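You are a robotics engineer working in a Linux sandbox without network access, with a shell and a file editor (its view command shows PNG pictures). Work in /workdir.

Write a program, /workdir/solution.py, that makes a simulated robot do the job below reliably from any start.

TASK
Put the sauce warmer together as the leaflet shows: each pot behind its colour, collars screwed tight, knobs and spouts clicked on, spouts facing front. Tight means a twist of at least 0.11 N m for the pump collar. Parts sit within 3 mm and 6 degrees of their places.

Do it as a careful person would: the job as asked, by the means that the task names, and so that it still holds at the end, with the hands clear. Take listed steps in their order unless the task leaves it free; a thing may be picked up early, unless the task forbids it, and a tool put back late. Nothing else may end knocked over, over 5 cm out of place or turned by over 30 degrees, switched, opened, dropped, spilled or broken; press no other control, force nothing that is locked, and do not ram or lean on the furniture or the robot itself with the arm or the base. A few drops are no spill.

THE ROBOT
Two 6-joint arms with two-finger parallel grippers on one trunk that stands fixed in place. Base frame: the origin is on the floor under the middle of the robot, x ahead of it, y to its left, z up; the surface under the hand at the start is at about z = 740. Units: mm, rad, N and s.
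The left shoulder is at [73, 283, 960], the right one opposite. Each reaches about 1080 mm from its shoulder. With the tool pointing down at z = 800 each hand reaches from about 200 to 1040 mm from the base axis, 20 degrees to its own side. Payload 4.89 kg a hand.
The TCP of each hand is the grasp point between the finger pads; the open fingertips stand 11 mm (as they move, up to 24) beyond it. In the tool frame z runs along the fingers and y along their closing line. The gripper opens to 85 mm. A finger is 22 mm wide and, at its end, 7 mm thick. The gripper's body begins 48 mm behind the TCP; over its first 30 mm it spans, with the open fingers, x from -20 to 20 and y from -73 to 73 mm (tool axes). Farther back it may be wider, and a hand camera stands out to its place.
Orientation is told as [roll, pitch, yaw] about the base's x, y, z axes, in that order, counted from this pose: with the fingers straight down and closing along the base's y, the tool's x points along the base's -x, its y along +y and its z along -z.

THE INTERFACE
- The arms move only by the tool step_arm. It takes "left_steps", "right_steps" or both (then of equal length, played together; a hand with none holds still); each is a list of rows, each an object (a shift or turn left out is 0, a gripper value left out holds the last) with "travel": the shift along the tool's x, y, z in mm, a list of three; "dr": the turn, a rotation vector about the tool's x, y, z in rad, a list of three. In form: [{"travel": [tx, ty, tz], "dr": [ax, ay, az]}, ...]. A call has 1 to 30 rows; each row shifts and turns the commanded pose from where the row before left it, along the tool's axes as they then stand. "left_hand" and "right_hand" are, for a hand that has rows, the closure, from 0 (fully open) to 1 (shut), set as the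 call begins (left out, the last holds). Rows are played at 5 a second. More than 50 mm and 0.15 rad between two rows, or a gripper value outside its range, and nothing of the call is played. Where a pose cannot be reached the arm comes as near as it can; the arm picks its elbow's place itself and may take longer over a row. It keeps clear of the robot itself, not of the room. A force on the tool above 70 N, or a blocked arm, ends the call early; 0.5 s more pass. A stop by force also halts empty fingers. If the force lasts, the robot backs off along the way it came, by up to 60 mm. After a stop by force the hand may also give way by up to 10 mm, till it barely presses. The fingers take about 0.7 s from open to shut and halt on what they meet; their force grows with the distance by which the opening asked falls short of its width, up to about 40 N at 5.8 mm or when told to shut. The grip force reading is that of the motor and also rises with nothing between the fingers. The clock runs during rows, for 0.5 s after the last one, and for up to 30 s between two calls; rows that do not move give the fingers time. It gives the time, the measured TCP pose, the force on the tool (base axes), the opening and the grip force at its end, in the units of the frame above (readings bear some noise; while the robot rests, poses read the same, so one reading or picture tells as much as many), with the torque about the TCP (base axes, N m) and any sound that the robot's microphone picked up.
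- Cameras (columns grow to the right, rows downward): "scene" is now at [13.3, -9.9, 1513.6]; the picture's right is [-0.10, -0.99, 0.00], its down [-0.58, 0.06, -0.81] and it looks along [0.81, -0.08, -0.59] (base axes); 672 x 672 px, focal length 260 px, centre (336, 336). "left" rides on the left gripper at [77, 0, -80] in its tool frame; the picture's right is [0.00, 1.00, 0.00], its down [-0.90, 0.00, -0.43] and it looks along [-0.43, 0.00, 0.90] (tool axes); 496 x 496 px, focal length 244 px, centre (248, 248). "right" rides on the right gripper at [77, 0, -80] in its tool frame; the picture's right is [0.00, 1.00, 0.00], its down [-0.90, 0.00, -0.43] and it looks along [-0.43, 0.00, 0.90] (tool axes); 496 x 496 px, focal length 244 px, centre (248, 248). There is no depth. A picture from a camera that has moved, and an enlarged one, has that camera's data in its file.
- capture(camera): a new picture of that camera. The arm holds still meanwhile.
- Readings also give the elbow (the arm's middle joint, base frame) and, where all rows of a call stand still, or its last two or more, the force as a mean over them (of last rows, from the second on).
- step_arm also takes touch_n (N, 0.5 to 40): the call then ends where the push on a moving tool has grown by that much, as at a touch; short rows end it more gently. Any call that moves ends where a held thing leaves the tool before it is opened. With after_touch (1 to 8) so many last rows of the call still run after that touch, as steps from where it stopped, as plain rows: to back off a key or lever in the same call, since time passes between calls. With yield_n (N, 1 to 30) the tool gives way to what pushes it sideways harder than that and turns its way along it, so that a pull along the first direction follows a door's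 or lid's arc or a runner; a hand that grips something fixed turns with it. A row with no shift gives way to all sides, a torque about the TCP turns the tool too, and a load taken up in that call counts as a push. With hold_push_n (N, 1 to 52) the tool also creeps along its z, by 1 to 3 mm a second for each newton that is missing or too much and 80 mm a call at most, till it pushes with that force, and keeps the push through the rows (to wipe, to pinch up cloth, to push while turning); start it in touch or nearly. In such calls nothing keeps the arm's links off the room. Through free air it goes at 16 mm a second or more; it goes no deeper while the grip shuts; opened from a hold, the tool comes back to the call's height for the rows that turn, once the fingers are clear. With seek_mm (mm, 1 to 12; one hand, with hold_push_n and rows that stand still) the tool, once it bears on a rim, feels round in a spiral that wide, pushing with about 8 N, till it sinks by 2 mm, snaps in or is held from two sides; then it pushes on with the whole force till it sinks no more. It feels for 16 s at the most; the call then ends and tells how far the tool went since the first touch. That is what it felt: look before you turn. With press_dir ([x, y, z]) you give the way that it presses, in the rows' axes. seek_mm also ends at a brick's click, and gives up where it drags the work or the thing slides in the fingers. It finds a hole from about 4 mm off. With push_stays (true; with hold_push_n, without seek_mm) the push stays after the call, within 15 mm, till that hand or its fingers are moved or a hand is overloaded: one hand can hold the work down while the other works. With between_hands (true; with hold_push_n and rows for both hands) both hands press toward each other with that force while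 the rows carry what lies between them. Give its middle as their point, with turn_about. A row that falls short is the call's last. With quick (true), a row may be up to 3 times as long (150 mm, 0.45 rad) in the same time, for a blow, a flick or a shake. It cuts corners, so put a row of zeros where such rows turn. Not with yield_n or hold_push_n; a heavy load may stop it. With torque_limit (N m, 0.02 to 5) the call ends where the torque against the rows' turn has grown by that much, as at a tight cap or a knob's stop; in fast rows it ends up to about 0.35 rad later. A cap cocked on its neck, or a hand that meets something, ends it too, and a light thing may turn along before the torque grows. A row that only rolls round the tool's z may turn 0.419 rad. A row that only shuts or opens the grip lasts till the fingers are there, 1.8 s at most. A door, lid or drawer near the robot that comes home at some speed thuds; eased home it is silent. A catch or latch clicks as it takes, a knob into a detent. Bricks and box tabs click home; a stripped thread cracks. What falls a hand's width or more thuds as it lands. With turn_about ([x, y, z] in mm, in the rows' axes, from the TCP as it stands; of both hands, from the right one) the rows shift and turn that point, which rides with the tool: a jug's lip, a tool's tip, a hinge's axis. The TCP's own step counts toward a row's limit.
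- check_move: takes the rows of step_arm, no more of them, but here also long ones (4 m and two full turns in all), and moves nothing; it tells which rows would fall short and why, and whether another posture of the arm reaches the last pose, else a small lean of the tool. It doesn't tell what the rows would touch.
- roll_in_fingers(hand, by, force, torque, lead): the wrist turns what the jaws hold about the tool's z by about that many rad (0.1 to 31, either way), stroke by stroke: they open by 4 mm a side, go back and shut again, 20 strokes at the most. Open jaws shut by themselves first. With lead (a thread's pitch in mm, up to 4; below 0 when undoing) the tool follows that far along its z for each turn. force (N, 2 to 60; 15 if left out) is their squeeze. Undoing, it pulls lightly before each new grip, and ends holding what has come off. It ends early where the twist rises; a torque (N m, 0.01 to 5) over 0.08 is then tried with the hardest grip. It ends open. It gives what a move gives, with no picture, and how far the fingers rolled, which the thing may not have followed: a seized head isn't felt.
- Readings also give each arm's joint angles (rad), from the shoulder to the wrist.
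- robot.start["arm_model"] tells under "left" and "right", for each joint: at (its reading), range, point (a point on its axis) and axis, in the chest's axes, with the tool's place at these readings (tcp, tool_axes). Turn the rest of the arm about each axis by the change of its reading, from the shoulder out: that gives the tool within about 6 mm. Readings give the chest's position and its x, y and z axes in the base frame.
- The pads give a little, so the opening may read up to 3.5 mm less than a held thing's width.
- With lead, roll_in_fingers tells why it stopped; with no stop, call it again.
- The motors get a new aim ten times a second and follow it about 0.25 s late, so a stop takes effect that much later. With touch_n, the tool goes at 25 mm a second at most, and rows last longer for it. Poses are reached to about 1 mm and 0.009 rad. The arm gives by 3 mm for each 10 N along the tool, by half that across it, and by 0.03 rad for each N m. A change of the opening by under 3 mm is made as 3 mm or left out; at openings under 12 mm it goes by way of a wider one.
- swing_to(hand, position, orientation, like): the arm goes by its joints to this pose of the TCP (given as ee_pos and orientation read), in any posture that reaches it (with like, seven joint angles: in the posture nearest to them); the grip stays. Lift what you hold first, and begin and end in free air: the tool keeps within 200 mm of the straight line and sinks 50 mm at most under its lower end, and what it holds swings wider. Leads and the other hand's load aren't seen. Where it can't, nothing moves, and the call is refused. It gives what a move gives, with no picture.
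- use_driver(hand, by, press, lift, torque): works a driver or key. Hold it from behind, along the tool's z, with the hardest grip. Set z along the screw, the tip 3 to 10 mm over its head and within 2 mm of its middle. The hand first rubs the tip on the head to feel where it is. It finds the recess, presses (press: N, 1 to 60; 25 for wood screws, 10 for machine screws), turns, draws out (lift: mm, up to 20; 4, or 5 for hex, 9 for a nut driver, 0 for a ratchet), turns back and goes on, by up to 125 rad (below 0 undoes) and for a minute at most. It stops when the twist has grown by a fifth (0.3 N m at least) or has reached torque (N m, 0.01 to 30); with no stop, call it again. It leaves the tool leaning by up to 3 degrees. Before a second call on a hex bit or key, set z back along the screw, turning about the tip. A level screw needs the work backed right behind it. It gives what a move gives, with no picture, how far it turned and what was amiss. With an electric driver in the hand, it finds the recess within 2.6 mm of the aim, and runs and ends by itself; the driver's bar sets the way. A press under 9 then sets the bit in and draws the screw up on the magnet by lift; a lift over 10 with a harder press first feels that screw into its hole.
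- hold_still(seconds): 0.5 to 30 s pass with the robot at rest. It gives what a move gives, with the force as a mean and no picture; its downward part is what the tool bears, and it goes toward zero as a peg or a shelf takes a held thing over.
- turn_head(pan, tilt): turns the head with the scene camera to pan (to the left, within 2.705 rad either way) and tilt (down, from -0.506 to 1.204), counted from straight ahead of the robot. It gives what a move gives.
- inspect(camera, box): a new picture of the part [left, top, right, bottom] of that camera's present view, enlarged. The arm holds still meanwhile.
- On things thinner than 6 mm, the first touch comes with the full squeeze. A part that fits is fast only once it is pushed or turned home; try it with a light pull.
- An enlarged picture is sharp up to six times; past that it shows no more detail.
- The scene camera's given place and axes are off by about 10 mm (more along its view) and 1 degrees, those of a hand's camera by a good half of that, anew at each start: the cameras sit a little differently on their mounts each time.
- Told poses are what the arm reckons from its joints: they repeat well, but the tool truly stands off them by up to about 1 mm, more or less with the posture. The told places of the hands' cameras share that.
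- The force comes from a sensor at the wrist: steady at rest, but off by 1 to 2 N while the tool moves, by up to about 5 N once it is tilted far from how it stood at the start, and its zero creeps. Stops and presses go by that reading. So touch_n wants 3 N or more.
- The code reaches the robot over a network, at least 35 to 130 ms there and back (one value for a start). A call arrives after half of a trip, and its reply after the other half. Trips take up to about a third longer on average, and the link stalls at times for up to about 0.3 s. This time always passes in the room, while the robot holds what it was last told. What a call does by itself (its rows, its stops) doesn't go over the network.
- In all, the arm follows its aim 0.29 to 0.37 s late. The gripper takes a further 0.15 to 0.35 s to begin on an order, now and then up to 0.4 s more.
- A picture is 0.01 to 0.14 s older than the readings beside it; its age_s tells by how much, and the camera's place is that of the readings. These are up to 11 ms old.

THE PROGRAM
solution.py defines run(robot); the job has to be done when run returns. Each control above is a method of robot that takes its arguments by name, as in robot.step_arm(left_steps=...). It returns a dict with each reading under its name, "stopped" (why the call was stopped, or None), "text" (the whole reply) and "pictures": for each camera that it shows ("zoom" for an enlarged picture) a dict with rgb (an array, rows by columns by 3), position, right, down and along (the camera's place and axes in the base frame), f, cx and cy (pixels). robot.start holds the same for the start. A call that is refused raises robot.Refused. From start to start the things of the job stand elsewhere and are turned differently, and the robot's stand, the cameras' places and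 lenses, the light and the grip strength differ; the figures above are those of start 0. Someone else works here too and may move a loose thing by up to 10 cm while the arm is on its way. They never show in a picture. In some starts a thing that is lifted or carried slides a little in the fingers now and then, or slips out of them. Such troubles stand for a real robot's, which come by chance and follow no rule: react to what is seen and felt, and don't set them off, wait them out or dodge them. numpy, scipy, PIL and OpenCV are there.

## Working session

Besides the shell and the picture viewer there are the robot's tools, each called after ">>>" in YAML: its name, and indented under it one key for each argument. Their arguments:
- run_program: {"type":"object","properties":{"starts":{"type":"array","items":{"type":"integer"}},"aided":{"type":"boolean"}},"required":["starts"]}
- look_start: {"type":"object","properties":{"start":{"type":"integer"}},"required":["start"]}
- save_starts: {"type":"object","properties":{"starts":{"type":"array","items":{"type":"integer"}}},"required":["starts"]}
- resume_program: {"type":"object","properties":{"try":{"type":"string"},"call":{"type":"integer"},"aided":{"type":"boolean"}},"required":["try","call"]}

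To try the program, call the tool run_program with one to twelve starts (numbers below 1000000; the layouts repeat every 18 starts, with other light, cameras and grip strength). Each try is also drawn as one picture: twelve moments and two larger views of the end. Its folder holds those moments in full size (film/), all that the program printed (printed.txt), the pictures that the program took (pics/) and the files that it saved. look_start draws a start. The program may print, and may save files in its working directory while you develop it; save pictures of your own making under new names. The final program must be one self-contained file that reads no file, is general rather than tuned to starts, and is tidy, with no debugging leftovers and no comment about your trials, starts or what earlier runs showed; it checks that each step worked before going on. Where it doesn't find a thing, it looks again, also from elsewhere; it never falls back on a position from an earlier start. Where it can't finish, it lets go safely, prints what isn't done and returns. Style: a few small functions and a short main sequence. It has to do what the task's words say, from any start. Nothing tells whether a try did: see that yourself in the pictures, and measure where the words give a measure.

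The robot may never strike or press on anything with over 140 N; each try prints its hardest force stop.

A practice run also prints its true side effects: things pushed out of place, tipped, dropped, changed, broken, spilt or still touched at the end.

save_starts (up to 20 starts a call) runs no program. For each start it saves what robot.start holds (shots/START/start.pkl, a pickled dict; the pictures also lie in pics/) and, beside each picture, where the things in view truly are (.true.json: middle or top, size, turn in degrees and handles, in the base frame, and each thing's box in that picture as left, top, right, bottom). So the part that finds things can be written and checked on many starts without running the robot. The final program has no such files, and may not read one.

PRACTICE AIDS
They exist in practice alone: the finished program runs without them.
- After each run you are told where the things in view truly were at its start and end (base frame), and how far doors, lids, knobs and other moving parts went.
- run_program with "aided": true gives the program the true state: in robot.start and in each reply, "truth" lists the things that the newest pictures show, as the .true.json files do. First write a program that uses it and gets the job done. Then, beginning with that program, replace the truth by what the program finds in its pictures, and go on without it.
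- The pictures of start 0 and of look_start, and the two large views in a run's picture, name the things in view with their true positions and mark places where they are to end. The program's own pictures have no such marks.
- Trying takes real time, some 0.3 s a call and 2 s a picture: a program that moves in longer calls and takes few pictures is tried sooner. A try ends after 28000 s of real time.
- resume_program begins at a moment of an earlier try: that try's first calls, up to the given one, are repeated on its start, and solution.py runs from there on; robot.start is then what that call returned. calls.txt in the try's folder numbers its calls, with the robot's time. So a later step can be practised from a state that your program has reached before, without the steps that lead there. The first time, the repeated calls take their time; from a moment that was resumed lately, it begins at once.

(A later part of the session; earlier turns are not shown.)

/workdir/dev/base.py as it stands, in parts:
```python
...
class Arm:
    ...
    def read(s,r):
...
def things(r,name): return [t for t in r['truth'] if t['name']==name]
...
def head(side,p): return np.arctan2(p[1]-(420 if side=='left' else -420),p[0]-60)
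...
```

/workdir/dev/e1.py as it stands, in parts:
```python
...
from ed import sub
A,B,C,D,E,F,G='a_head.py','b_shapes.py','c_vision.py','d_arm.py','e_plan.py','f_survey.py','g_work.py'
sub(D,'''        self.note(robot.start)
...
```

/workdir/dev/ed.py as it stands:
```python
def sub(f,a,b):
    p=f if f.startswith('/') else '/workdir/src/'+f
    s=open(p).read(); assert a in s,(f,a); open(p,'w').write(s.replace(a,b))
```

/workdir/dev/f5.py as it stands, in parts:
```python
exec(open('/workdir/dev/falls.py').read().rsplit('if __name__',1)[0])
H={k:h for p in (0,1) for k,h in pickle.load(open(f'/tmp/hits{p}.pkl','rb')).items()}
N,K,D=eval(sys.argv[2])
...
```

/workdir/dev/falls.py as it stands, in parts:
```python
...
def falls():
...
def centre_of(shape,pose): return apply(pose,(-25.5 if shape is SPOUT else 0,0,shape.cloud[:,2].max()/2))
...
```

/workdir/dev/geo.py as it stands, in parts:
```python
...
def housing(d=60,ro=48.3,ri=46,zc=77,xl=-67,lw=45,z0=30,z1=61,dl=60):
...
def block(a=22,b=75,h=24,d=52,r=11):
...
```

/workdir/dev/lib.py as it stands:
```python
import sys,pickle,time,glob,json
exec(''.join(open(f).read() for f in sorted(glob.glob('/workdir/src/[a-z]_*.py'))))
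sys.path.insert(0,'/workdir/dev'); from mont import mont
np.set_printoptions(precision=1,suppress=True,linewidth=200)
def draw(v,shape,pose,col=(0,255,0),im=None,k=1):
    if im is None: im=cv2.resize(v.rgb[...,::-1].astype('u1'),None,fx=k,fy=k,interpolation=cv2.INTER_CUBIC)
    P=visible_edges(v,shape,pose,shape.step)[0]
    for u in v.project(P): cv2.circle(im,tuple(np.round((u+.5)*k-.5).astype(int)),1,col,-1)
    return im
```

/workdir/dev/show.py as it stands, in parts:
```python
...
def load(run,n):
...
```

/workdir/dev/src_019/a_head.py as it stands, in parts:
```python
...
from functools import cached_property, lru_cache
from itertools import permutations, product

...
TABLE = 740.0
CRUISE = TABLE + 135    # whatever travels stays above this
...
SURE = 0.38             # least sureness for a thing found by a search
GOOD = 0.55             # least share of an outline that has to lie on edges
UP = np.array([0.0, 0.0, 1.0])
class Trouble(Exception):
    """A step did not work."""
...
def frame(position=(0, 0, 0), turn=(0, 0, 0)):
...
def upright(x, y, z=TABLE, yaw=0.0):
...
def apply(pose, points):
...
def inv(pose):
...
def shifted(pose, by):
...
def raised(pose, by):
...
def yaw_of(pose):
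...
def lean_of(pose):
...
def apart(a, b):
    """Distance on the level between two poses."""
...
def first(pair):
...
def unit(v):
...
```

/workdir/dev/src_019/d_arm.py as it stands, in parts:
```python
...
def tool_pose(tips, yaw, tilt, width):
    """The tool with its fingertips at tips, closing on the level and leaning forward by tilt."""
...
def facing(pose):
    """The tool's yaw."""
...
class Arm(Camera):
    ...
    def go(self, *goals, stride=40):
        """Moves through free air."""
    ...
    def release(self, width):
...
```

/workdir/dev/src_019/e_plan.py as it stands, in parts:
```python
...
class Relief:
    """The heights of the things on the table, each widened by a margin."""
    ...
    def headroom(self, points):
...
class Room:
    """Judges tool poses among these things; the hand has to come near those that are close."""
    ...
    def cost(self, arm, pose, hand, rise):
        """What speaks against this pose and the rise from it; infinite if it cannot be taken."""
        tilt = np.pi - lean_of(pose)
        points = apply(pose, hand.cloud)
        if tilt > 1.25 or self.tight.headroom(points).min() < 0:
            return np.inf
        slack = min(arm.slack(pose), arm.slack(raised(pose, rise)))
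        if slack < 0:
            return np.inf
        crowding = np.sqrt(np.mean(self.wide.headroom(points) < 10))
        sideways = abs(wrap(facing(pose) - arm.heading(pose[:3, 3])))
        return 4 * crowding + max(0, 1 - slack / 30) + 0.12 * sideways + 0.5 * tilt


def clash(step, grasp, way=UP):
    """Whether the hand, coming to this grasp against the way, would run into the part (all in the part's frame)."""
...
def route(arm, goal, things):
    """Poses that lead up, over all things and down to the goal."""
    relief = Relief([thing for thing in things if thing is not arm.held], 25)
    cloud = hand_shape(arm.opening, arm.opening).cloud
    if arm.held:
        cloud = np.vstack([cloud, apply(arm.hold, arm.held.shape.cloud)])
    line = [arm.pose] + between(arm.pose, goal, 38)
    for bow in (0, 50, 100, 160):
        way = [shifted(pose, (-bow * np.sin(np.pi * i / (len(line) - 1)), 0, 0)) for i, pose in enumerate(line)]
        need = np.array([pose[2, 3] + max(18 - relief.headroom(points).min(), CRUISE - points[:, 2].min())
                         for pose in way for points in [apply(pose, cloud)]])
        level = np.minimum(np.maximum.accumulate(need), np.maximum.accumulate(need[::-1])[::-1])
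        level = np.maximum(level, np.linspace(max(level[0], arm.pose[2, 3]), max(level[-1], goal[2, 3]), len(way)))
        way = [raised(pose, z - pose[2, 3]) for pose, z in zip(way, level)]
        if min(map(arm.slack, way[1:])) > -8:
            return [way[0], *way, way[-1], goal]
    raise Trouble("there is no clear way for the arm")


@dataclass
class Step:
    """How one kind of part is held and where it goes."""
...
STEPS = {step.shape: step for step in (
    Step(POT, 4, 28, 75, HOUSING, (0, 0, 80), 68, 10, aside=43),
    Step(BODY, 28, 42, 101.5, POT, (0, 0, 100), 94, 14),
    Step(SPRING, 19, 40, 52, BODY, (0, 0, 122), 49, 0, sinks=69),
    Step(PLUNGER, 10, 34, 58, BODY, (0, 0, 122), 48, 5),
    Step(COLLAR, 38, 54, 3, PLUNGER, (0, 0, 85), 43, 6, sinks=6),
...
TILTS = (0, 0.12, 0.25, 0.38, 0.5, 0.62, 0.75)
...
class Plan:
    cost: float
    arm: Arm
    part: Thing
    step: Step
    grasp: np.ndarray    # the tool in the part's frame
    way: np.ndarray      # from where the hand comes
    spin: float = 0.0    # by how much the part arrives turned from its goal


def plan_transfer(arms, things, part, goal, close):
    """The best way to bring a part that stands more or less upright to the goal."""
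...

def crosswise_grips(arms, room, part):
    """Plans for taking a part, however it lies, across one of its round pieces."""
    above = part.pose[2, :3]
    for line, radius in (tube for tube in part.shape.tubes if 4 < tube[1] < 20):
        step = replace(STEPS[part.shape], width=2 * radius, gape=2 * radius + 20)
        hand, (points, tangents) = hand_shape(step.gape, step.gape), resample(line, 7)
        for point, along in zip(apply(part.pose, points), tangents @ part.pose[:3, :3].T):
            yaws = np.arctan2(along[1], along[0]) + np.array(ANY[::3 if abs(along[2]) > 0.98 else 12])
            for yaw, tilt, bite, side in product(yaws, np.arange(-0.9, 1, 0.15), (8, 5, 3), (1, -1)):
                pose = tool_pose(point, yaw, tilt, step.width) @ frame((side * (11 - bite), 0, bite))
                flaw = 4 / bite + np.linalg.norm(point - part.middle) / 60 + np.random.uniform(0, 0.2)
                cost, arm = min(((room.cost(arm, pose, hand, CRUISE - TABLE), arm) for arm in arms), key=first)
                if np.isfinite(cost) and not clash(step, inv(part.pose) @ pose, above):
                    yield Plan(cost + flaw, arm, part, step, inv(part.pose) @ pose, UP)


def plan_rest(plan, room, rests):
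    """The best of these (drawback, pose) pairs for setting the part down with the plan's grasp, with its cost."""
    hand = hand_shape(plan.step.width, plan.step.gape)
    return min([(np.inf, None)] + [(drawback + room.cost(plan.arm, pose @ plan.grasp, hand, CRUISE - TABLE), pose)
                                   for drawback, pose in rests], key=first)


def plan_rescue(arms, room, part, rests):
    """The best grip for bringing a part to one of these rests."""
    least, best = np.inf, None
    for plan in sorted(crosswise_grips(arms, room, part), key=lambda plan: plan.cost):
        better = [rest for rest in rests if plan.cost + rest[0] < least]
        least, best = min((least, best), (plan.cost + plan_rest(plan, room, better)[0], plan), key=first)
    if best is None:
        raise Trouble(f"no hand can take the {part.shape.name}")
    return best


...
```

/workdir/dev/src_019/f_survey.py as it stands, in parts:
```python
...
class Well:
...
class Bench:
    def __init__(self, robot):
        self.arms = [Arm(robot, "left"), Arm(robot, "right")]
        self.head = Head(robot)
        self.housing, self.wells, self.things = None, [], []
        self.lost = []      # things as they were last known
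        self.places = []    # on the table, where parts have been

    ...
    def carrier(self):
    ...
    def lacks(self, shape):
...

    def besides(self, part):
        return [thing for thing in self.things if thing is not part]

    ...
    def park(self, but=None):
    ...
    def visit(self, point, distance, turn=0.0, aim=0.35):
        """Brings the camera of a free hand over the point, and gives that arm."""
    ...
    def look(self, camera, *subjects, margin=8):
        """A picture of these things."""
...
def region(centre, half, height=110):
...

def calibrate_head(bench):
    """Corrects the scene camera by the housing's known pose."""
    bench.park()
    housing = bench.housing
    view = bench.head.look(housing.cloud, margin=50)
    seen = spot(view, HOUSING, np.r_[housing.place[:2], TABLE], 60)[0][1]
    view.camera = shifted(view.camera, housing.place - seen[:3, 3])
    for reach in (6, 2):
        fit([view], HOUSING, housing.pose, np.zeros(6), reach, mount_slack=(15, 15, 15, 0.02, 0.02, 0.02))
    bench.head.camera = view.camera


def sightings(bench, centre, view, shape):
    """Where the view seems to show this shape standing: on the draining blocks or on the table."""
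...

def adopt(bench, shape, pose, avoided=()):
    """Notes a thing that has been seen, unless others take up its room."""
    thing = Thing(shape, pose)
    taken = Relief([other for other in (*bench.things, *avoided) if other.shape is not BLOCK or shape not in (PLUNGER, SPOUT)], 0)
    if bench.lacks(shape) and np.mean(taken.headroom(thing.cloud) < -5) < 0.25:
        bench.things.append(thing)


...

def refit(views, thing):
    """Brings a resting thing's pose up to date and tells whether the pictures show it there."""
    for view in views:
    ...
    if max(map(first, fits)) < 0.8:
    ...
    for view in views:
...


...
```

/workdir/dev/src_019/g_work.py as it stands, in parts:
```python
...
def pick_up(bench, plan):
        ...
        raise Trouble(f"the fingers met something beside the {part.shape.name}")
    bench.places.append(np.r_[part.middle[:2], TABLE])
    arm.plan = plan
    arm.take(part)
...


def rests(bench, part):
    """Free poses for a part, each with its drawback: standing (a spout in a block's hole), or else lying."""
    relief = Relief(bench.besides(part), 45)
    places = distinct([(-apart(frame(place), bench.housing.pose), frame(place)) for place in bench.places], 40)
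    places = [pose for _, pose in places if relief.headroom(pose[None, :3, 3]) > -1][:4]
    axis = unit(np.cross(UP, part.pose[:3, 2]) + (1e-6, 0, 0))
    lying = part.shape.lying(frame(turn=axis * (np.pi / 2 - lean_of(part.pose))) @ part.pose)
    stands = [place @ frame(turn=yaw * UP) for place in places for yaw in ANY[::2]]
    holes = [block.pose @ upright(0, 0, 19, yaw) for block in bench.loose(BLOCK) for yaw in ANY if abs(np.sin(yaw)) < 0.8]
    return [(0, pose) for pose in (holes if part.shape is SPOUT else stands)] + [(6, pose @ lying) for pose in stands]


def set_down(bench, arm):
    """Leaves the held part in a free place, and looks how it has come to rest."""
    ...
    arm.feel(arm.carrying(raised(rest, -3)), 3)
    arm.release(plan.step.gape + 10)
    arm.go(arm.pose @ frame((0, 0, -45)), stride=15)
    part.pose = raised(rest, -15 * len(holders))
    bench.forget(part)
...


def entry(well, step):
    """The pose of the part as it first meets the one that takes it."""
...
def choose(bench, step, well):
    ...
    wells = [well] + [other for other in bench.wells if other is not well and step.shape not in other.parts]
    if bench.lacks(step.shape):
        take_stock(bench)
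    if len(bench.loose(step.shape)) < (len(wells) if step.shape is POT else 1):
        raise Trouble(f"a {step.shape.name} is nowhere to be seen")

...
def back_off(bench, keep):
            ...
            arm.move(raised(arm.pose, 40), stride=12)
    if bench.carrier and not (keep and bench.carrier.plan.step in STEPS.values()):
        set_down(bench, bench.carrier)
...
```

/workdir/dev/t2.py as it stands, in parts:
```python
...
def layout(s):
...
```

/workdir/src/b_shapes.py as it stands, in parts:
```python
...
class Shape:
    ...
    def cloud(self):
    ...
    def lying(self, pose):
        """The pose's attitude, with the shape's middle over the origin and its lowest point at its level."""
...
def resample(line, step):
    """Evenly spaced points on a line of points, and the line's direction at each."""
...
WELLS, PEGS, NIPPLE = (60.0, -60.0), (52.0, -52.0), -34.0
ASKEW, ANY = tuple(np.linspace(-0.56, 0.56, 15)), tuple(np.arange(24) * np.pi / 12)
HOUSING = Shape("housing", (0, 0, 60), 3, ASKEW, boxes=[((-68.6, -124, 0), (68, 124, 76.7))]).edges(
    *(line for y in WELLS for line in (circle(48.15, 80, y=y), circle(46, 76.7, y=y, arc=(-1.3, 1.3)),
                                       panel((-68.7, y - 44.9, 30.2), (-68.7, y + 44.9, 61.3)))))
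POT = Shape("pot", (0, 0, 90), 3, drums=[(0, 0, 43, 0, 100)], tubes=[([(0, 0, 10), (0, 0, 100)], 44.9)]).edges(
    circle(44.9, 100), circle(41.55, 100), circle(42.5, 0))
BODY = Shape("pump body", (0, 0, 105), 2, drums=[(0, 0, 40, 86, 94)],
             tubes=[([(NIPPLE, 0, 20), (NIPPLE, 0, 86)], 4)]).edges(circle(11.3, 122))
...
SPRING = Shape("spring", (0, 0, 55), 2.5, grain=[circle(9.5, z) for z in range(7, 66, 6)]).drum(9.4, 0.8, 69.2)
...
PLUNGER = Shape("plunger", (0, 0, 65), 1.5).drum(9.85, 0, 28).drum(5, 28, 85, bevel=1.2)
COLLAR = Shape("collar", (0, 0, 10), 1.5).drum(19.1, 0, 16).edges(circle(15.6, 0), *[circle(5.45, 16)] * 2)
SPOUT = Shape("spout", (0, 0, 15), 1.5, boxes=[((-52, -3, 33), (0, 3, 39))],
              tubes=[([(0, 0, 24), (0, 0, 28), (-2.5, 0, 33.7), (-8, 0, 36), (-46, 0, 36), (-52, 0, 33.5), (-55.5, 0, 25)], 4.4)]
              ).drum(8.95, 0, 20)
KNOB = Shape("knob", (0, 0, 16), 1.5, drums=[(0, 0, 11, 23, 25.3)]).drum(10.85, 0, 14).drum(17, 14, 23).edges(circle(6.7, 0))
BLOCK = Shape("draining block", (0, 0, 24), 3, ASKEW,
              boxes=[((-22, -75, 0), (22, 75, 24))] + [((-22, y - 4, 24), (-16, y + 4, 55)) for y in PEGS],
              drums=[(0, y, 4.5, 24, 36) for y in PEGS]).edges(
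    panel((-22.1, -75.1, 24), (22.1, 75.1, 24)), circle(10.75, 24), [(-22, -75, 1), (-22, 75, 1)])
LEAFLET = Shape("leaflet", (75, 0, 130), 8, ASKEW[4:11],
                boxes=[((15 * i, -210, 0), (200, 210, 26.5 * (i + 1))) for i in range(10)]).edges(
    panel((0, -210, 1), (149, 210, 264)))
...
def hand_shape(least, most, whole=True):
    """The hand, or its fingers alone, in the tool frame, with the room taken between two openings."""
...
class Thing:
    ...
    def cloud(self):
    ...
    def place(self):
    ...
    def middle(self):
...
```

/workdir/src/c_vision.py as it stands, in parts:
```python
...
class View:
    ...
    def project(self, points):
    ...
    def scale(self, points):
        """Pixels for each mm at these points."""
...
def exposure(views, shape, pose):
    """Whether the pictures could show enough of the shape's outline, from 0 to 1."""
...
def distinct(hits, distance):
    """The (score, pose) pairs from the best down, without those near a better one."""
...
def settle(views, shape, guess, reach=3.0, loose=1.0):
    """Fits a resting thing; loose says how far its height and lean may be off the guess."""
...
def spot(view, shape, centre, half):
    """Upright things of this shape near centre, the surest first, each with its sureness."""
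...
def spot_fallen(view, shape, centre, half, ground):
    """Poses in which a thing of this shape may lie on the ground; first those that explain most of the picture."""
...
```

```bash
cd /workdir; cat > /tmp/e.py <<'EOF'
exec(open('/workdir/dev/ed.py').read())
def cut(f,a,b,new):
    s=open('/workdir/src/'+f).read(); i=s.index(a); j=s.index(b,i) if b else len(s); open('/workdir/src/'+f,'w').write(s[:i]+new+s[j:])

cut('f_survey.py','def adopt(','def refit(','''def have_room(bench, things, avoided=()):
    """Those of the things, all of one shape, whose room is not taken up by others."""
    sunk = [BLOCK] * any(thing.shape in (PLUNGER, SPOUT) for thing in things)
    taken = Relief([other for other in (*bench.things, *avoided) if other.shape not in sunk], 0)
    return [thing for thing in things if np.mean(taken.headroom(thing.cloud) < -5) < 0.25]


def gather(bench, sights, shape):
    """Notes the standing things of this shape that the pictures show and that are not known yet."""
    least, hits = {POT: 0.5, COLLAR: 0.5, BLOCK: 0.5, KNOB: 0.6}.get(shape, SURE), []
    for centre, view in sights:
        view.blockers += [thing for thing in bench.things if thing not in view.blockers]
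        hits += [hit for hit in sightings(bench, centre, view, shape) if first(hit) > least]
    for _, pose in distinct(hits, 15):
        if bench.lacks(shape):
            bench.things += have_room(bench, [Thing(shape, pose)], bench.gone(shape))


def see_around(bench, shape, guesses, views=()):
    """Looks from two sides, and notes the part if one of the guessed poses leads to it."""
    part = Thing(shape, guesses[0])
    views = [*views, *(bench.look(bench.visit(part.middle, 230, turn), part, margin=30) for turn in (0.8, -0.8))]
    stands = [frame(), frame(turn=(np.pi, 0, 0))] * (shape in (COLLAR, KNOB))
    for reach in (5, 3):
        guesses += [shifted(stand, part.middle - Thing(shape, stand).middle) for stand in stands]
        fits = [settle(views, shape, guess, reach, loose=20) for guess in guesses]
        quality, part.pose = max(((quality * exposure(views, shape, pose), pose) for quality, pose in fits), key=first)
        views, guesses = views[-2:], [part.pose]
    if shape is SPRING and part.pose[:3, 2] @ (-0.3, 0, 1) < 0:    # either end will do as its top
        part.pose = part.pose @ frame((0, 0, 70), (np.pi, 0, 0))
    if lean_of(part.pose) < 0.04:
        part.pose = upright(*part.place, yaw_of(part.pose))
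    if quality > 0.9 * GOOD:
        bench.things += have_room(bench, [part])


def hunt(bench, centre, view, shape):
    """Notes a part of this shape that lies around centre in any way."""
    ground = Relief([thing for thing in bench.things if thing.shape in (HOUSING, BLOCK, BODY)], 0)
    view.blockers += [thing for thing in bench.things if thing not in view.blockers]
    found = have_room(bench, [Thing(shape, pose) for pose in spot_fallen(view, shape, centre, 150, ground)])
    for _ in range(2):
        if found and bench.lacks(shape):
            alike = [part for part in found if np.linalg.norm(part.middle - found[0].middle) < 25]
            found = [part for part in found if part not in alike]
            with suppress(Trouble):
                see_around(bench, shape, [shifted(part.pose, depth * unit(view.eye - part.middle))
                                          for part in alike[:12] for depth in (0, -12, 12)], [view])


def from_head(bench, centre):
    bench.park()
    return centre, bench.head.look(region(centre, 165), margin=0)


def from_hand(bench, centre):
    arm = bench.visit(centre, 320, aim=0.1)
    return centre, arm.look(region(centre, 150, 50), [arm.fingers], margin=0)


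def take_stock(bench):
    """Looks, from ever new places, until two of each part are known."""
    missing = list(filter(bench.lacks, (POT, BODY, BLOCK, COLLAR, KNOB, PLUNGER, SPOUT, SPRING)))
    tiles = [np.array([x, y, TABLE]) for x in (700, 980) for y in (-340, -40, 260, 560)]
    sights = [from_head(bench, centre) for centre in tiles if missing]
    for shape in missing:
        if not (shape in (COLLAR, KNOB) and bench.gone(shape)):    # these may have turned over
            gather(bench, sights, shape)
    for shape in filter(bench.lacks, STEPS):
        near = np.r_[(bench.gone(shape) or [bench.housing])[-1].middle[:2], TABLE]
        spots = [(from_hand, bench.housing.place + (x, y, 0)) for x in (110, -130) for y in (0, 220, -220, 440, -440)]
        spots += [(from_head, centre) for centre in (near, *tiles) if bench.gone(shape)]
        for sight, centre in sorted(spots, key=lambda spot: np.linalg.norm(spot[1] - near)):
            with suppress(Trouble):
                if bench.lacks(shape) and bench.gone(shape):
                    hunt(bench, *sight(bench, centre), shape)
                elif bench.lacks(shape):
                    gather(bench, [sight(bench, centre)], shape)


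''')
sub('f_survey.py','''    def besides(self, part):''','''    def gone(self, shape):
        return [thing for thing in self.lost if thing.shape is shape]

    def besides(self, part):''')
sub('f_survey.py','''        self.places = []    # on the table, where parts have been''','''        self.places = []    # surely on the table: between the things as they first stood''')
sub('f_survey.py','''    calibrate_head(bench)
    take_stock(bench)''','''    calibrate_head(bench)
    take_stock(bench)
    middles = [thing.middle[:2] for thing in bench.things if thing.shape is not LEAFLET]
    bench.places = [upright(*(a + b) / 2) for a, b in combinations_with_replacement(middles, 2)]''')
sub('a_head.py','from itertools import permutations, product','from itertools import combinations_with_replacement, permutations, product')

# planning
cut('e_plan.py','    for bow in (0, 50','@dataclass\nclass Step','''    ways = []
    for bow in (0, 50, 100, 160):
        way = [shifted(pose, (-bow * np.sin(np.pi * i / (len(line) - 1)), 0, 0)) for i, pose in enumerate(line)]
        need = np.array([pose[2, 3] + max(18 - relief.headroom(points).min(), CRUISE - points[:, 2].min())
                         for pose in way for points in [apply(pose, cloud)]])
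        level = np.minimum(np.maximum.accumulate(need), np.maximum.accumulate(need[::-1])[::-1])
        level = np.maximum(level, np.linspace(max(level[0], arm.pose[2, 3]), max(level[-1], goal[2, 3]), len(way)))
        way = [raised(pose, z - pose[2, 3]) for pose, z in zip(way, level)]
        ways.append((min(-8, *map(arm.slack, way[1:])), way))
    slack, way = max(ways, key=first)
    if slack < -25:
        raise Trouble("there is no clear way for the arm")
    return [way[0], *way, way[-1], goal]


''')
sub('e_plan.py','''    spin: float = 0.0    # by how much the part arrives turned from its goal
''','''    spin: float = None   # by how much the part arrives turned from its goal; None if it is only to be set down
''')
cut('e_plan.py','def crosswise_grips','def plan_rest','''def lengthwise_grips(part):
    """The usual grips of a part, each with its flaw and the way from which the hand comes."""
    step = STEPS[part.shape]
    for yaw, tilt, side in product((0, np.pi) if part.shape is SPOUT else ANY, TILTS, (1, -1)[:1 + bool(step.aside)]):
        if part.shape is POT or lean_of(part.pose) < 0.6:
            yield 0, step, step.grasp(yaw, tilt, side), part.pose[:3, 2]


def crosswise_grips(part):
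    """The same for grips across the round pieces of a part, however it lies."""
    for line, radius in (tube for tube in part.shape.tubes if 4 < tube[1] < 20):
        step = replace(STEPS[part.shape], width=2 * radius, gape=2 * radius + 20)
        points, tangents = resample(line, 7)
        for point, along in zip(apply(part.pose, points), tangents @ part.pose[:3, :3].T):
            yaws = np.arctan2(along[1], along[0]) + np.array(ANY[::3 if abs(along[2]) > 0.98 else 12])
            for yaw, tilt, bite, side in product(yaws, np.arange(-0.9, 1, 0.15), (8, 5, 3), (1, -1)):
                pose = tool_pose(point, yaw, tilt, step.width) @ frame((side * (11 - bite), 0, bite))
                yield 4 / bite + np.linalg.norm(point - part.middle) / 60, step, inv(part.pose) @ pose, UP


def free_grips(arms, room, part):
    """Plans for taking the part in any way; chance has a small say, so that a grip that has failed is not kept to."""
    for flaw, step, grasp, way in (*lengthwise_grips(part), *crosswise_grips(part)):
        hand = hand_shape(step.gape, step.gape)
        for arm in arms:
            cost = room.cost(arm, part.pose @ grasp, hand, CRUISE - TABLE)
            if np.isfinite(cost) and (part.shape is POT or not clash(step, grasp, way @ part.pose[:3, :3])):
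                yield Plan(cost + flaw + np.random.uniform(0, 0.2), arm, part, step, grasp, way)


''')
sub('e_plan.py','sorted(crosswise_grips(arms, room, part)','sorted(free_grips(arms, room, part)')

# work
sub('g_work.py','''    bench.places.append(np.r_[part.middle[:2], TABLE])
''','')
cut('g_work.py','def rests(','    axis = unit(','''def rests(bench, part):
    """Free poses for a part, each with its drawback: standing (a spout in a block's hole), or else lying."""
    def distance(pose):
        return max(apart(pose, frame(arm.shoulder)) for arm in bench.arms)

    relief = Relief(bench.besides(part), int(np.abs(part.shape.cloud[:, :2]).max()) + 25)
    free = [(-distance(place), place) for place in bench.places if relief.headroom(place[None, :3, 3]) > -1]
    places = [place for _, place in distinct(free, 60)[:8]]
''')
sub('g_work.py','''    return [(0, pose) for pose in (holes if part.shape is SPOUT else stands)] + [(6, pose @ lying) for pose in stands]''',
'''    poses = [(0, pose) for pose in (holes if part.shape is SPOUT else stands)] + [(6, pose @ lying) for pose in stands]
    return [(drawback + max(0, distance(pose) - 880) / 50, pose) for drawback, pose in poses]''')
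sub('g_work.py','''    arm.release(plan.step.gape + 10)
    arm.go(arm.pose @ frame((0, 0, -45)), stride=15)
''','''    arm.release(plan.step.gape)
    arm.go(raised(arm.pose, 50) if plan.step is STEPS[part.shape] else arm.pose @ frame((0, 0, -45)), stride=15)
''')
sub('g_work.py','''    if bench.lacks(step.shape):
        take_stock(bench)
    if len(''','''    if len(''')
sub('g_work.py','bench.carrier.plan.step in STEPS.values()','bench.carrier.plan.spin is not None')
EOF
python3 /tmp/e.py; cat > dev/t10.py <<'EOF'
exec(open('/workdir/dev/t2.py').read().split("if __name__")[0])
rng=np.random.default_rng(int(sys.argv[1]))
def mkbench(s):
    r,th,H=layout(s); b=Bench.__new__(Bench); b.arms=[Arm(r,'left'),Arm(r,'right')]; b.housing=H; b.things=th; b.lost=[]
    b.wells=[Well(n,y,{HOUSING:H}) for n,y in zip(('left','right'),WELLS)]
    m=[t.middle[:2] for t in th if t.shape is not LEAFLET]; b.places=[upright(*(a+c)/2) for a,c in combinations_with_replacement(m,2)]
    return b
if __name__=='__main__':
  for s in range(int(sys.argv[1]),18,2):
    b=mkbench(s); res=[]
    for shape in (POT,BODY):
      for well in b.wells:
        loose=b.loose(shape)
        part=[t for t in loose if ('brown' in t.clicked)==(well.name=='left')][0] if shape is POT else max(loose,key=lambda t:t.place[1])
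        step=STEPS[shape]; goal=raised(entry(well,step),-step.depth); home=part.pose.copy(); n=relay=0
        for a in np.arange(8)*np.pi/4+rng.uniform(0,1):
            part.pose=shifted(home,(100*np.cos(a),100*np.sin(a),0))
            if Relief(b.besides(part),8).headroom(part.cloud).min()<-1: continue
            n+=1
            if np.isfinite(plan_transfer(b.arms,b.things,part,goal,well.parts.values()).cost): continue
            t0=time.time(); room=Room(b.besides(part),()); R=rests(b,part); at=part.place.round()
            try:
                p=plan_rescue(b.arms,room,part,R); c,rest=plan_rest(p,room,R); part.pose=rest
                q=plan_transfer(b.arms,b.things,part,goal,well.parts.values())
                print('  ',s,shape.name,well.name,at,p.arm.name,'w',p.step.width,'%.1f'%p.cost,'->',rest[:2,3].round(),'%.1f l%.0f'%(c,lean_of(rest)),q.arm.name,'%.1f'%q.cost,'%.0fs'%(time.time()-t0),flush=True)
            except Trouble as t: print('  ',s,shape.name,well.name,at,t,len(R),flush=True)
        part.pose=goal; well.parts[shape]=part; res.append(n)
    print(s,res,flush=True)
EOF
export OMP_NUM_THREADS=1 OPENBLAS_NUM_THREADS=1; (python3 dev/t10.py 0 > /tmp/o0 2>&1 &  python3 dev/t10.py 1 > /tmp/o1 2>&1; wait); cat /tmp/o0 /tmp/o1 | grep -v "^[0-9]"
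```

```text
   15 pot left [ 968. -141.  740.] right w 4 0.3 -> [953. -42.] 2.8 l0 left 0.7 1s
   15 pot left [1033. -100.  740.] right w 4 0.4 -> [953. -42.] 2.9 l0 left 0.7 1s
```

```bash
cd /workdir; cat > dev/f6.py <<'EOF'
exec(open('/workdir/dev/falls.py').read().rsplit('if __name__',1)[0])
exec(open('/workdir/dev/t10.py').read().rsplit("if __name__",1)[0].replace("exec(open('/workdir/dev/t2.py').read().split(\"if __name__\")[0])",open('/workdir/dev/t2.py').read().split("if __name__")[0].split('\n',1)[1]))
H={k:h for p in (0,1) for k,h in pickle.load(open(f'/tmp/hits{p}.pkl','rb')).items()}
poses={}
for i,d in enumerate(falls()):
    if i%2!=int(sys.argv[1]) or (d['name'],1) not in H: continue
    b=mkbench(int(d['name'].split('s')[1].split('/')[0])); b.things=d['things']; b.housing=[t for t in b.things if t.shape is HOUSING][0]; b.wells=[]
    sh=d['shape']; v=d['views'][1]; close=iter(d['views'][2:]); b.visit=lambda *a:None; b.look=lambda *a,**k:next(close)
    found=have_room(b,[Thing(sh,p) for p in H[d['name'],1]])
    found=[t for t in found if np.linalg.norm(v.project(centre_of(sh,t.pose))-v.project(d['c']))/v.scale(d['c'])<20]
    if not found: continue
    n=len(b.things); see_around(b,sh,[shifted(t.pose,k*unit(v.eye-t.middle)) for t in found[:12] for k in (0,-12,12)],[v])
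    head=f"{d['name']:10s}{sh.name:9s} l{d['truth']['tilt']:<4}"
    if len(b.things)==n: print(head,'not adopted',flush=True); continue
    part=b.things[-1]; out=[f"err {np.linalg.norm(centre_of(sh,part.pose)-d['c']):.1f}"]; poses[d['name']]=part.pose.copy()
    for k in range(3):
        if lean_of(part.pose)<0.45: break
        t0=time.time(); room=Room(b.besides(part),()); R=rests(b,part)
        try: p=plan_rescue(b.arms,room,part,R)
        except Trouble as t: out.append(str(t)); break
        c,rest=plan_rest(p,room,R); w=part.pose@p.grasp; u=rest@p.grasp
        out.append(f"| l{np.degrees(lean_of(part.pose)):.0f} {p.arm.name[0]} w{p.step.width:.0f} {apply(p.grasp,(0,0,24)).round()} c{p.cost:.1f} t{np.arcsin(-w[2,0]):.2f} f{facing(w):.1f} -> {rest[:2,3].round()} c{c:.1f} t{np.arcsin(-u[2,0]):.2f} f{facing(u):.1f} {time.time()-t0:.0f}s"); part.pose=rest
    print(head,*out,flush=True)
pickle.dump(poses,open(f'/tmp/poses{sys.argv[1]}.pkl','wb'))
EOF
export OMP_NUM_THREADS=1 OPENBLAS_NUM_THREADS=1; (python3 dev/f6.py 0 > /tmp/o0 2>&1 &  python3 dev/f6.py 1 > /tmp/o1 2>&1; wait); sort -k2,2 /tmp/o0 /tmp/o1
```

```text
020s0/5   collar    l38   err 0.2 | l38 l w38 [-2.  0.  3.] c0.9 t0.60 f-0.2 -> [668. 102.] c0.9 t-0.07 f-0.7 1s
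020s0/6   collar    l0    err 0.6
020s2/5   collar    l0    err 1.3
020s2/6   collar    l0    err 1.8
020s0/3   plunger   l95   err 1.2 no hand can take the plunger
020s0/4   plunger   l0    err 0.4
020s2/4   plunger   l121  err 2.5 | l123 l w20 [ 5.  0. -3.] c2.4 t0.60 f0.5 -> [ 632. -116.] c6.6 t0.02 f-1.1 2s | l90 l w10 [-1. -0. 40.] c1.8 t0.75 f-1.1 -> [623.  62.] c0.5 t-0.82 f-1.5 4s
020s0/7   spout     l105  err 2.4 | l104 l w18 [-0.  3. 22.] c1.4 t0.00 f-1.2 -> [629.  44.] c6.8 t0.24 f-0.7 1s | l90 l w18 [-0.  4. 22.] c1.4 t0.15 f-0.7 -> [629.  44.] c6.7 t0.15 f-0.7 2s | l90 l w18 [-0.  4. 22.] c1.4 t0.15 f-0.7 -> [629.  44.] c6.7 t0.15 f-0.7 1s
020s2/7   spout     l141  err 1.9 | l141 l w18 [ 0.  1. 23.] c1.8 t0.15 f0.2 -> [620.  45.] c7.0 t-0.74 f-1.4 1s | l90 r w9 [-57.   1.  21.] c3.1 t0.45 f-1.0 -> [ 746. -160.] c1.5 t-0.98 f-0.9 2s
020s2/8   spout     l105  err 1.5 | l108 r w18 [-0. -3. 22.] c1.4 t0.00 f-0.3 -> [607.  54.] c6.8 t0.31 f0.8 1s | l90 r w18 [-0. -4.  8.] c1.4 t-0.15 f0.8 -> [607.  54.] c6.7 t-0.15 f0.8 2s | l90 r w18 [-0. -4. 22.] c1.4 t0.15 f0.8 -> [607.  54.] c6.7 t0.15 f0.8 2s
020s0/1   spring    l90   err 1.7 | l91 l w19 [ 2. -0. 58.] c2.7 t-0.45 f2.6 -> [636.  99.] c0.6 t1.14 f-0.5 1s
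020s0/2   spring    l90   err 2.6 | l90 r w19 [ 2.  0. 12.] c2.1 t0.45 f-0.3 -> [ 818. -129.] c2.7 t-1.13 f-1.6 2s
020s2/1   spring    l90   err 1.5 | l90 l w19 [ 2.  0. 58.] c1.8 t0.45 f-0.3 -> [672. 132.] c0.8 t-1.12 f-2.1 1s
020s16/6  collar    l180  err 0.7 | l180 l w38 [-1.  1. 13.] c1.7 t0.60 f0.6 -> [706. 140.] c6.6 t-0.97 f-1.5 1s | l90 l w38 [ 7. -5. 15.] c1.3 t0.45 f-1.5 -> [705. 148.] c1.3 t-1.12 f-2.7 1s
020s0/10  knob      l180  err 0.3 no hand can take the knob
020s2/10  knob      l0    err 0.8
020s16/4  plunger   l0    err 0.7
020s16/5  plunger   l22   err 1.0
020s16/1  pump body l76   err 0.7 | l75 r w28 [ 6.  0. 39.] c1.8 t0.15 f-1.4 -> [ 901. -189.] c4.0 t-1.17 f-1.5 4s
020s16/8  spout     l80   err 1.4 | l79 l w9 [-18.   1.  32.] c1.7 t0.75 f-0.0 -> [ 751. -176.] c1.2 t-0.63 f-2.8 3s
020s16/9  spout     l77   err 1.8 | l83 r w9 [-57.  -2.  21.] c3.0 t0.00 f1.5 -> [736. 129.] c6.3 t0.11 f1.0 0s | l90 r w9 [-57.  -2.  22.] c2.3 t0.45 f1.0 -> [ 751. -176.] c1.7 t-0.98 f-1.2 3s
020s16/2  spring    l0    err 2.0
020s16/3  spring    l90   err 2.2 | l91 r w19 [-0. -0. 43.] c2.0 t0.75 f-0.2 -> [743.  -2.] c0.6 t-0.84 f2.1 1s
020s16/10 knob      l180  err 0.7 no hand can take the knob
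020s16/11 knob      l0    err 0.8
```

```bash
cd /workdir; cat > /tmp/e.py <<'EOF'
exec(open('/workdir/dev/ed.py').read())
def cut(f,a,b,new):
    s=open('/workdir/src/'+f).read(); i=s.index(a); j=s.index(b,i) if b else len(s); open('/workdir/src/'+f,'w').write(s[:i]+new+s[j:])
cut('g_work.py','def rests(','def set_down','''def rests(bench, part):
    """Free poses for a part, each with its drawback: standing (a spout in a block's hole), or else on its side."""
    def distance(pose):
        return max(apart(pose, frame(arm.shoulder)) for arm in bench.arms)

    relief = Relief(bench.besides(part), int(np.abs(part.shape.cloud[:, :2]).max()) + 25)
    free = [(-distance(place), place) for place in bench.places if relief.headroom(place[None, :3, 3]) > -1]
    stands = [place @ frame(turn=yaw * UP) for _, place in distinct(free, 60)[:8] for yaw in ANY[::2]]
    holes = [block.pose @ upright(0, 0, 22.5, yaw) for block in bench.loose(BLOCK) for yaw in ANY if abs(np.sin(yaw)) < 0.8]
    poses = [(0, pose) for pose in (holes if part.shape is SPOUT else stands)]
    lean, toward = lean_of(part.pose), np.arctan2(part.pose[1, 2], part.pose[0, 2])
    for yaw in toward + np.array(ANY[::3 if lean > 2.95 else 24]):
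        tipped = part.shape.lying(frame(turn=(np.pi / 2 - lean) * np.array([-np.sin(yaw), np.cos(yaw), 0])) @ part.pose)
        poses += [(np.random.uniform(6, 9), pose @ tipped) for pose in stands]
    return [(drawback + max(0, distance(pose) - 880) / 50, pose) for drawback, pose in poses]


''')
sub('g_work.py','raised(rest, -15 * len(holders))','raised(rest, -18 * len(holders))')
sub('e_plan.py','''        tilt = np.pi - lean_of(pose)
        points = apply(pose, hand.cloud)
        if tilt > 1.25 or self.tight.headroom(points).min() < 0:
            return np.inf
        slack = min(arm.slack(pose), arm.slack(raised(pose, rise)))
        if slack < 0:
            return np.inf
''','''        tilt = np.pi - lean_of(pose)
        if tilt > 1.25:
            return np.inf
        points, slack = apply(pose, hand.cloud), min(arm.slack(pose), arm.slack(raised(pose, rise)))
        if slack < 0 or self.tight.headroom(points).min() < 0:
            return np.inf
''')
sub('e_plan.py','resample(line, 7)','resample(line, 4.9)')
EOF
python3 /tmp/e.py; cat > dev/f7.py <<'EOF'
exec(open('/workdir/dev/f6.py').read().split("H={k")[0])
P={k:h for p in (0,1) for k,h in pickle.load(open(f'/tmp/poses{p}.pkl','rb')).items()}
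for i,d in enumerate([d for d in falls() if d['name'] in P and d['shape'].name in sys.argv[2] and lean_of(P[d['name']])>.45]):
    if i%2!=int(sys.argv[1]): continue
    b=mkbench(int(d['name'].split('s')[1].split('/')[0])); b.things=d['things']; b.housing=[t for t in b.things if t.shape is HOUSING][0]; b.wells=[]
    sh=d['shape']; part=Thing(sh,P[d['name']]); b.things.append(part); out=[]
    for k in range(3):
        if lean_of(part.pose)<0.45: break
        t0=time.time(); room=Room(b.besides(part),()); R=rests(b,part)
        try: p=plan_rescue(b.arms,room,part,R)
        except Trouble as t: out.append(str(t)); break
        c,rest=plan_rest(p,room,R); w=part.pose@p.grasp; u=rest@p.grasp
        out.append(f"| l{np.degrees(lean_of(part.pose)):.0f} {p.arm.name[0]} w{p.step.width:.0f} {apply(p.grasp,(0,0,24)).round()} c{p.cost:.1f} t{np.arcsin(-w[2,0]):.2f} f{facing(w):.1f} -> {rest[:2,3].round()} c{c:.1f} t{np.arcsin(-u[2,0]):.2f} f{facing(u):.1f} {time.time()-t0:.0f}s"); part.pose=rest
    print(f"{d['name']:10s}{sh.name:9s}",*out,flush=True)
EOF
export OMP_NUM_THREADS=1 OPENBLAS_NUM_THREADS=1; A=spout,knob,collar; (python3 dev/f7.py 0 $A > /tmp/o0 2>&1 &  python3 dev/f7.py 1 $A > /tmp/o1 2>&1; wait); sort -k2,2 /tmp/o0 /tmp/o1
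```

```text
020s0/5   collar    | l38 l w38 [-2.  0.  4.] c1.0 t0.60 f-0.2 -> [668. 102.] c0.7 t-0.07 f-0.1 2s
020s0/7   spout     | l104 l w18 [-0.  3. 19.] c1.4 t0.00 f-1.2 -> [629.  44.] c7.0 t0.24 f-0.7 3s | l90 l w18 [-0.  4.  6.] c1.4 t-0.15 f-0.7 -> [642.  55.] c7.2 t-0.15 f-1.7 3s | l90 l w18 [ 0. -2. 10.] c2.1 t-0.90 f-1.7 -> [ 732. -179.] c1.4 t0.67 f-1.1 3s
020s2/7   spout     | l141 l w18 [-0. -1. 25.] c1.9 t0.30 f0.2 -> [617.  77.] c7.3 t-0.59 f2.3 2s | l90 r w9 [-58.   2.  20.] c3.0 t-0.60 f-0.5 -> [ 746. -160.] c1.4 t0.87 f2.2 3s
020s2/8   spout     | l108 r w18 [-0. -3. 20.] c1.4 t0.00 f-0.3 -> [613.  48.] c7.0 t0.31 f1.3 2s | l90 l w18 [ 0.  2. 10.] c2.1 t-0.90 f1.3 -> [ 746. -160.] c1.5 t0.67 f-0.9 3s
020s16/6  collar    | l180 l w38 [-1.  1. 11.] c1.8 t0.60 f0.6 -> [702. 141.] c6.7 t-0.97 f-2.0 2s | l90 l w38 [ 8. -5. 12.] c1.6 t0.45 f-2.0 -> [705. 148.] c1.4 t-1.12 f-2.7 1s
020s0/10  knob      | l180 r w22 [-5. -3. 10.] c2.2 t0.45 f-0.5 -> [637.  52.] c6.8 t-1.12 f2.1 3s | l90 r w34 [ 5.  3. 10.] c1.0 t0.00 f-1.1 -> [644.  23.] c6.2 t0.01 f1.6 2s | l90 l w34 [ 8.  5. 20.] c1.2 t0.45 f-1.6 -> [636.  99.] c0.7 t-1.12 f-1.6 3s
020s16/8  spout     | l79 l w9 [-12.   0.  30.] c1.7 t0.75 f-0.1 -> [ 751. -176.] c1.2 t-0.64 f-2.8 5s
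020s16/9  spout     | l83 r w9 [-57.  -2.  20.] c3.0 t0.00 f-1.7 -> [704. 130.] c6.4 t-0.11 f0.4 1s | l90 r w18 [ 0. -4. 19.] c1.5 t0.15 f0.0 -> [723. 109.] c7.2 t0.15 f2.1 2s | l90 l w9 [-57.  -1.  20.] c2.6 t-0.60 f2.5 -> [ 751. -176.] c1.6 t0.87 f-0.9 3s
020s16/10 knob      | l179 l w22 [ 6.  0. 10.] c1.9 t0.45 f-0.0 -> [704. 169.] c6.8 t-1.10 f-1.6 2s | l90 l w34 [-9. -0. 20.] c1.3 t0.45 f-1.6 -> [705. 184.] c0.8 t-1.13 f-1.5 2s
```

```bash
cd /workdir; cat > dev/f8.py <<'EOF'
exec(open('/workdir/dev/f6.py').read().split("H={k")[0])
from collections import Counter
P={k:h for p in (0,1) for k,h in pickle.load(open(f'/tmp/poses{p}.pkl','rb')).items()}
for d in falls():
  if d['name'] in ('020s0/7','020s2/8'):
    b=mkbench(int(d['name'].split('s')[1].split('/')[0])); b.things=d['things']; b.housing=[t for t in b.things if t.shape is HOUSING][0]; b.wells=[]
    part=Thing(SPOUT,P[d['name']]); b.things.append(part); print(part.pose.round(2)[:3].tolist(), part.cloud[:,2].min())
    room=Room(b.besides(part),()); R=[r for r in rests(b,part) if r[0]<5]; C=Counter()
    for flaw,step,grasp,way in crosswise_grips(part):
        t=np.pi-lean_of(grasp)
        if t>1.25: continue
        hand=hand_shape(step.gape,step.gape); pose=part.pose@grasp
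        why=(('table%.0f'%(max(-5,room.tight.headroom(apply(pose,hand.cloud)).min())) if room.tight.headroom(apply(pose,hand.cloud)).min()<0 else ''),'reach'*(max(a.slack(pose) for a in b.arms)<0),'clash'*bool(clash(step,grasp,way@part.pose[:3,:3])),
             'rest'*all(np.isinf(plan_rest(Plan(0,a,part,step,grasp,way),room,R)[0]) for a in b.arms))
        C[(round(step.width),)+tuple(w for w in why if w)]+=1
    print(sorted((k,v) for k,v in C.items() if len(k)<3))
EOF
python3 dev/f8.py
```

```text
Traceback (most recent call last):
  File "/workdir/dev/f8.py", line 1, in <module>
    exec(open('/workdir/dev/f6.py').read().split("H={k")[0])
    ~~~~^^^^^^^^^^^^^^^^^^^^^^^^^^^^^^^^^^^^^^^^^^^^^^^^^^^^
  File "<string>", line 2, in <module>
  File "<string>", line 25, in <module>
IndexError: list index out of range
```

```bash
cd /workdir; python3 dev/f8.py 0
```

```text
[[-0.93, -0.15, 0.33, 631.07], [-0.35, 0.2, -0.91, 388.43], [0.07, -0.97, -0.24, 752.88]] 736.9652194878665Traceback (most recent call last):
  File "/workdir/dev/f8.py", line 13, in <module>
    why=(('table%.0f'%(max(-5,room.tight.headroom(apply(pose,hand.cloud)).min())) if room.tight.headroom(apply(pose,hand.cloud)).min()<0 else ''),'reach'*(max(a.slack(pose) for a in b.arms)<0),'clash'*bool(clash(step,grasp,way@part.pose[:3,:3])),
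                                                                                                                                                  ~~~~~~~^^~~~~~~~~~~~~~~~~~~~~~~~~~~~~~~~~~~~~~
TypeError: can't multiply sequence by non-int of type 'numpy.bool'
```

```bash
cd /workdir; sed -i "s/'reach'\*(max/'reach'*bool(max/" dev/f8.py; python3 dev/f8.py 0
```

```text
[[-0.93, -0.15, 0.33, 631.07], [-0.35, 0.2, -0.91, 388.43], [0.07, -0.97, -0.24, 752.88]] 736.9652194878665
[((9, 'clash'), 1), ((9, 'table-5'), 3), ((18, 'rest'), 20), ((18, 'table-5'), 2)]
[[0.27, 0.29, 0.92, 666.91], [0.96, -0.11, -0.25, -128.09], [0.04, 0.95, -0.31, 753.76]] 737.1430642058366
[((9, 'table-5'), 1)]
```

```bash
cd /workdir; python3 - <<'EOF'
s=open('/workdir/dev/f8.py').read()
s=s.replace("        C[(round","        if step.width>10 and (not any(why[:3]) or d['name']=='020s2/8' and not why[0] and not why[2]): print(apply(grasp,(0,0,24)).round(),'tilt %.2f'%t,'cam',grasp[2,0].round(1),why,'low %.1f'%apply(grasp,hand.cloud)[:,2].min(),'best head %.1f'%max(room.tight.headroom(apply(r@grasp,hand.cloud)).min() for _,r in R))\n        C[(round")
s=s.replace("if len(k)<3","")
open('/workdir/dev/f8.py','w').write(s)
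EOF
python3 dev/f8.py 0 | cut -c1-420 | awk 'NR<12 || NR>20' | head -40
```

```text
[[-0.93, -0.15, 0.33, 631.07], [-0.35, 0.2, -0.91, 388.43], [0.07, -0.97, -0.24, 752.88]] 736.9652194878665
[-0.  1. -5.] tilt 1.06 cam -0.9 ('', '', '', 'rest') low -40.5 best head -19.0
[ 0. -2. -6.] tilt 1.06 cam -0.9 ('', '', '', 'rest') low -41.2 best head -19.7
[-0.  6. -3.] tilt 1.21 cam -0.9 ('', '', '', 'rest') low -59.2 best head -37.7
[-0.  2. -5.] tilt 1.21 cam -0.9 ('', '', '', 'rest') low -60.9 best head -39.4
[ 0. -0. -6.] tilt 1.21 cam -0.9 ('', '', '', 'rest') low -62.1 best head -40.6
[-0.  6. -3.] tilt 1.21 cam 0.9 ('', '', '', 'rest') low -15.0 best head -17.1
[-0.  2. -5.] tilt 1.21 cam 0.9 ('', '', '', 'rest') low -16.7 best head -21.6
[ 0. -0. -6.] tilt 1.21 cam 0.9 ('', '', '', 'rest') low -17.9 best head -22.7
[-0.  6.  2.] tilt 1.21 cam -0.9 ('', '', '', 'rest') low -54.2 best head -32.7
[-0.  2.  0.] tilt 1.21 cam -0.9 ('', '', '', 'rest') low -55.9 best head -34.4
[ 0. -0.  9.] tilt 1.21 cam -0.9 ('', '', '', 'rest') low -47.1 best head -25.6
[((9, 'clash'), 1), ((9, 'clash', 'rest'), 1), ((9, 'table-1', 'clash'), 2), ((9, 'table-1', 'clash', 'rest'), 1), ((9, 'table-5'), 3), ((9, 'table-5', 'clash'), 86), ((9, 'table-5', 'clash', 'rest'), 13), ((9, 'table-5', 'rest'), 1), ((18, 'rest'), 20), ((18, 'table-1', 'rest'), 1), ((18, 'table-2', 'rest'), 4), ((18, 'table-3', 'rest'), 5), ((18, 'table-4', 'clash', 'rest'), 1), ((18, 'table-4', 'rest'), 5), ((18, 
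[[0.27, 0.29, 0.92, 666.91], [0.96, -0.11, -0.25, -128.09], [0.04, 0.95, -0.31, 753.76]] 737.1430642058366
[((9, 'table-5'), 1), ((9, 'table-5', 'clash'), 39), ((9, 'table-5', 'clash', 'rest'), 18), ((9, 'table-5', 'reach'), 3), ((9, 'table-5', 'reach', 'clash'), 33), ((9, 'table-5', 'rest'), 2), ((18, 'table-1', 'reach', 'rest'), 1), ((18, 'table-1', 'rest'), 1), ((18, 'table-3', 'reach', 'rest'), 1), ((18, 'table-3', 'rest'), 1), ((18, 'table-5', 'clash'), 6), ((18, 'table-5', 'clash', 'rest'), 5), ((18, 'table-5', 'rea
```

```bash
cd /workdir; cat > /tmp/e.py <<'EOF'
exec(open('/workdir/dev/ed.py').read())
sub('g_work.py','''    holes = [block.pose @ upright(0, 0, 22.5, yaw) for block in bench.loose(BLOCK) for yaw in ANY if abs(np.sin(yaw)) < 0.8]
    poses = [(0, pose) for pose in (holes if part.shape is SPOUT else stands)]
''','''    holes = [(up / 4, block.pose @ upright(0, 0, 19 + up, yaw))
             for block, up, yaw in product(bench.loose(BLOCK), (0, 4, 8, 12), ANY) if abs(np.sin(yaw)) < 0.8]
    poses = holes if part.shape is SPOUT else [(0, pose) for pose in stands]
''')
sub('g_work.py','''    part.pose = raised(rest, -18 * len(holders))
''','''    part.pose = raised(rest, TABLE + 4 - rest[2, 3]) if holders else rest
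''')
EOF
python3 /tmp/e.py; export OMP_NUM_THREADS=1 OPENBLAS_NUM_THREADS=1; A=spout; (python3 dev/f7.py 0 $A > /tmp/o0 2>&1 &  python3 dev/f7.py 1 $A > /tmp/o1 2>&1; wait); sort -k2,2 /tmp/o0 /tmp/o1; python3 dev/f8.py 0 | grep -v "^\[\[\|^\[((" | awk '$(NF)>-8' | cut -c1-200
```

```text
020s0/7   spout     | l104 l w18 [-0.  3. 14.] c1.5 t0.00 f-1.2 -> [628.  35.] c6.8 t0.24 f-0.2 4s | l90 l w18 [-0.  4.  6.] c1.4 t-0.15 f-0.2 -> [634.  51.] c6.8 t-0.15 f-1.2 2s | l90 l w18 [ 0. -1.  5.] c2.0 t-0.75 f-1.2 -> [ 732. -179.] c4.6 t0.82 f-1.1 4s
020s2/7   spout     | l141 l w18 [-0. -2. 15.] c2.1 t0.45 f0.2 -> [635.  51.] c6.9 t-0.44 f-0.4 2s | l90 r w9 [-57.   4.  20.] c3.0 t0.75 f0.0 -> [ 746. -160.] c1.4 t-0.74 f-0.9 4s
020s2/8   spout     | l108 r w18 [-0. -3. 15.] c1.5 t0.00 f-0.3 -> [613.  48.] c7.4 t0.31 f1.3 2s | l90 l w18 [ 0.  2. 10.] c2.0 t-0.90 f1.3 -> [ 746. -160.] c2.5 t0.67 f-0.9 3s
020s16/8  spout     | l79 l w9 [-15.   1.  28.] c1.8 t0.90 f-0.0 -> [ 751. -176.] c1.1 t-0.48 f-2.5 6s
020s16/9  spout     | l83 r w9 [-57.  -2.  20.] c2.9 t0.00 f1.5 -> [721. 188.] c7.0 t0.11 f1.0 1s | l90 r w9 [-57.  -1.  20.] c2.3 t0.60 f1.0 -> [ 751. -176.] c1.6 t-0.87 f-1.2 4s
[-0.  6.  2.] tilt 1.21 cam 0.9 ('', '', '', 'rest') low -10.0 best head -3.6
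[-0.  2.  5.] tilt 1.21 cam 0.9 ('', '', '', 'rest') low -6.7 best head -3.1
[ 0. -0.  4.] tilt 1.21 cam 0.9 ('', '', '', 'rest') low -7.9 best head -4.2
```

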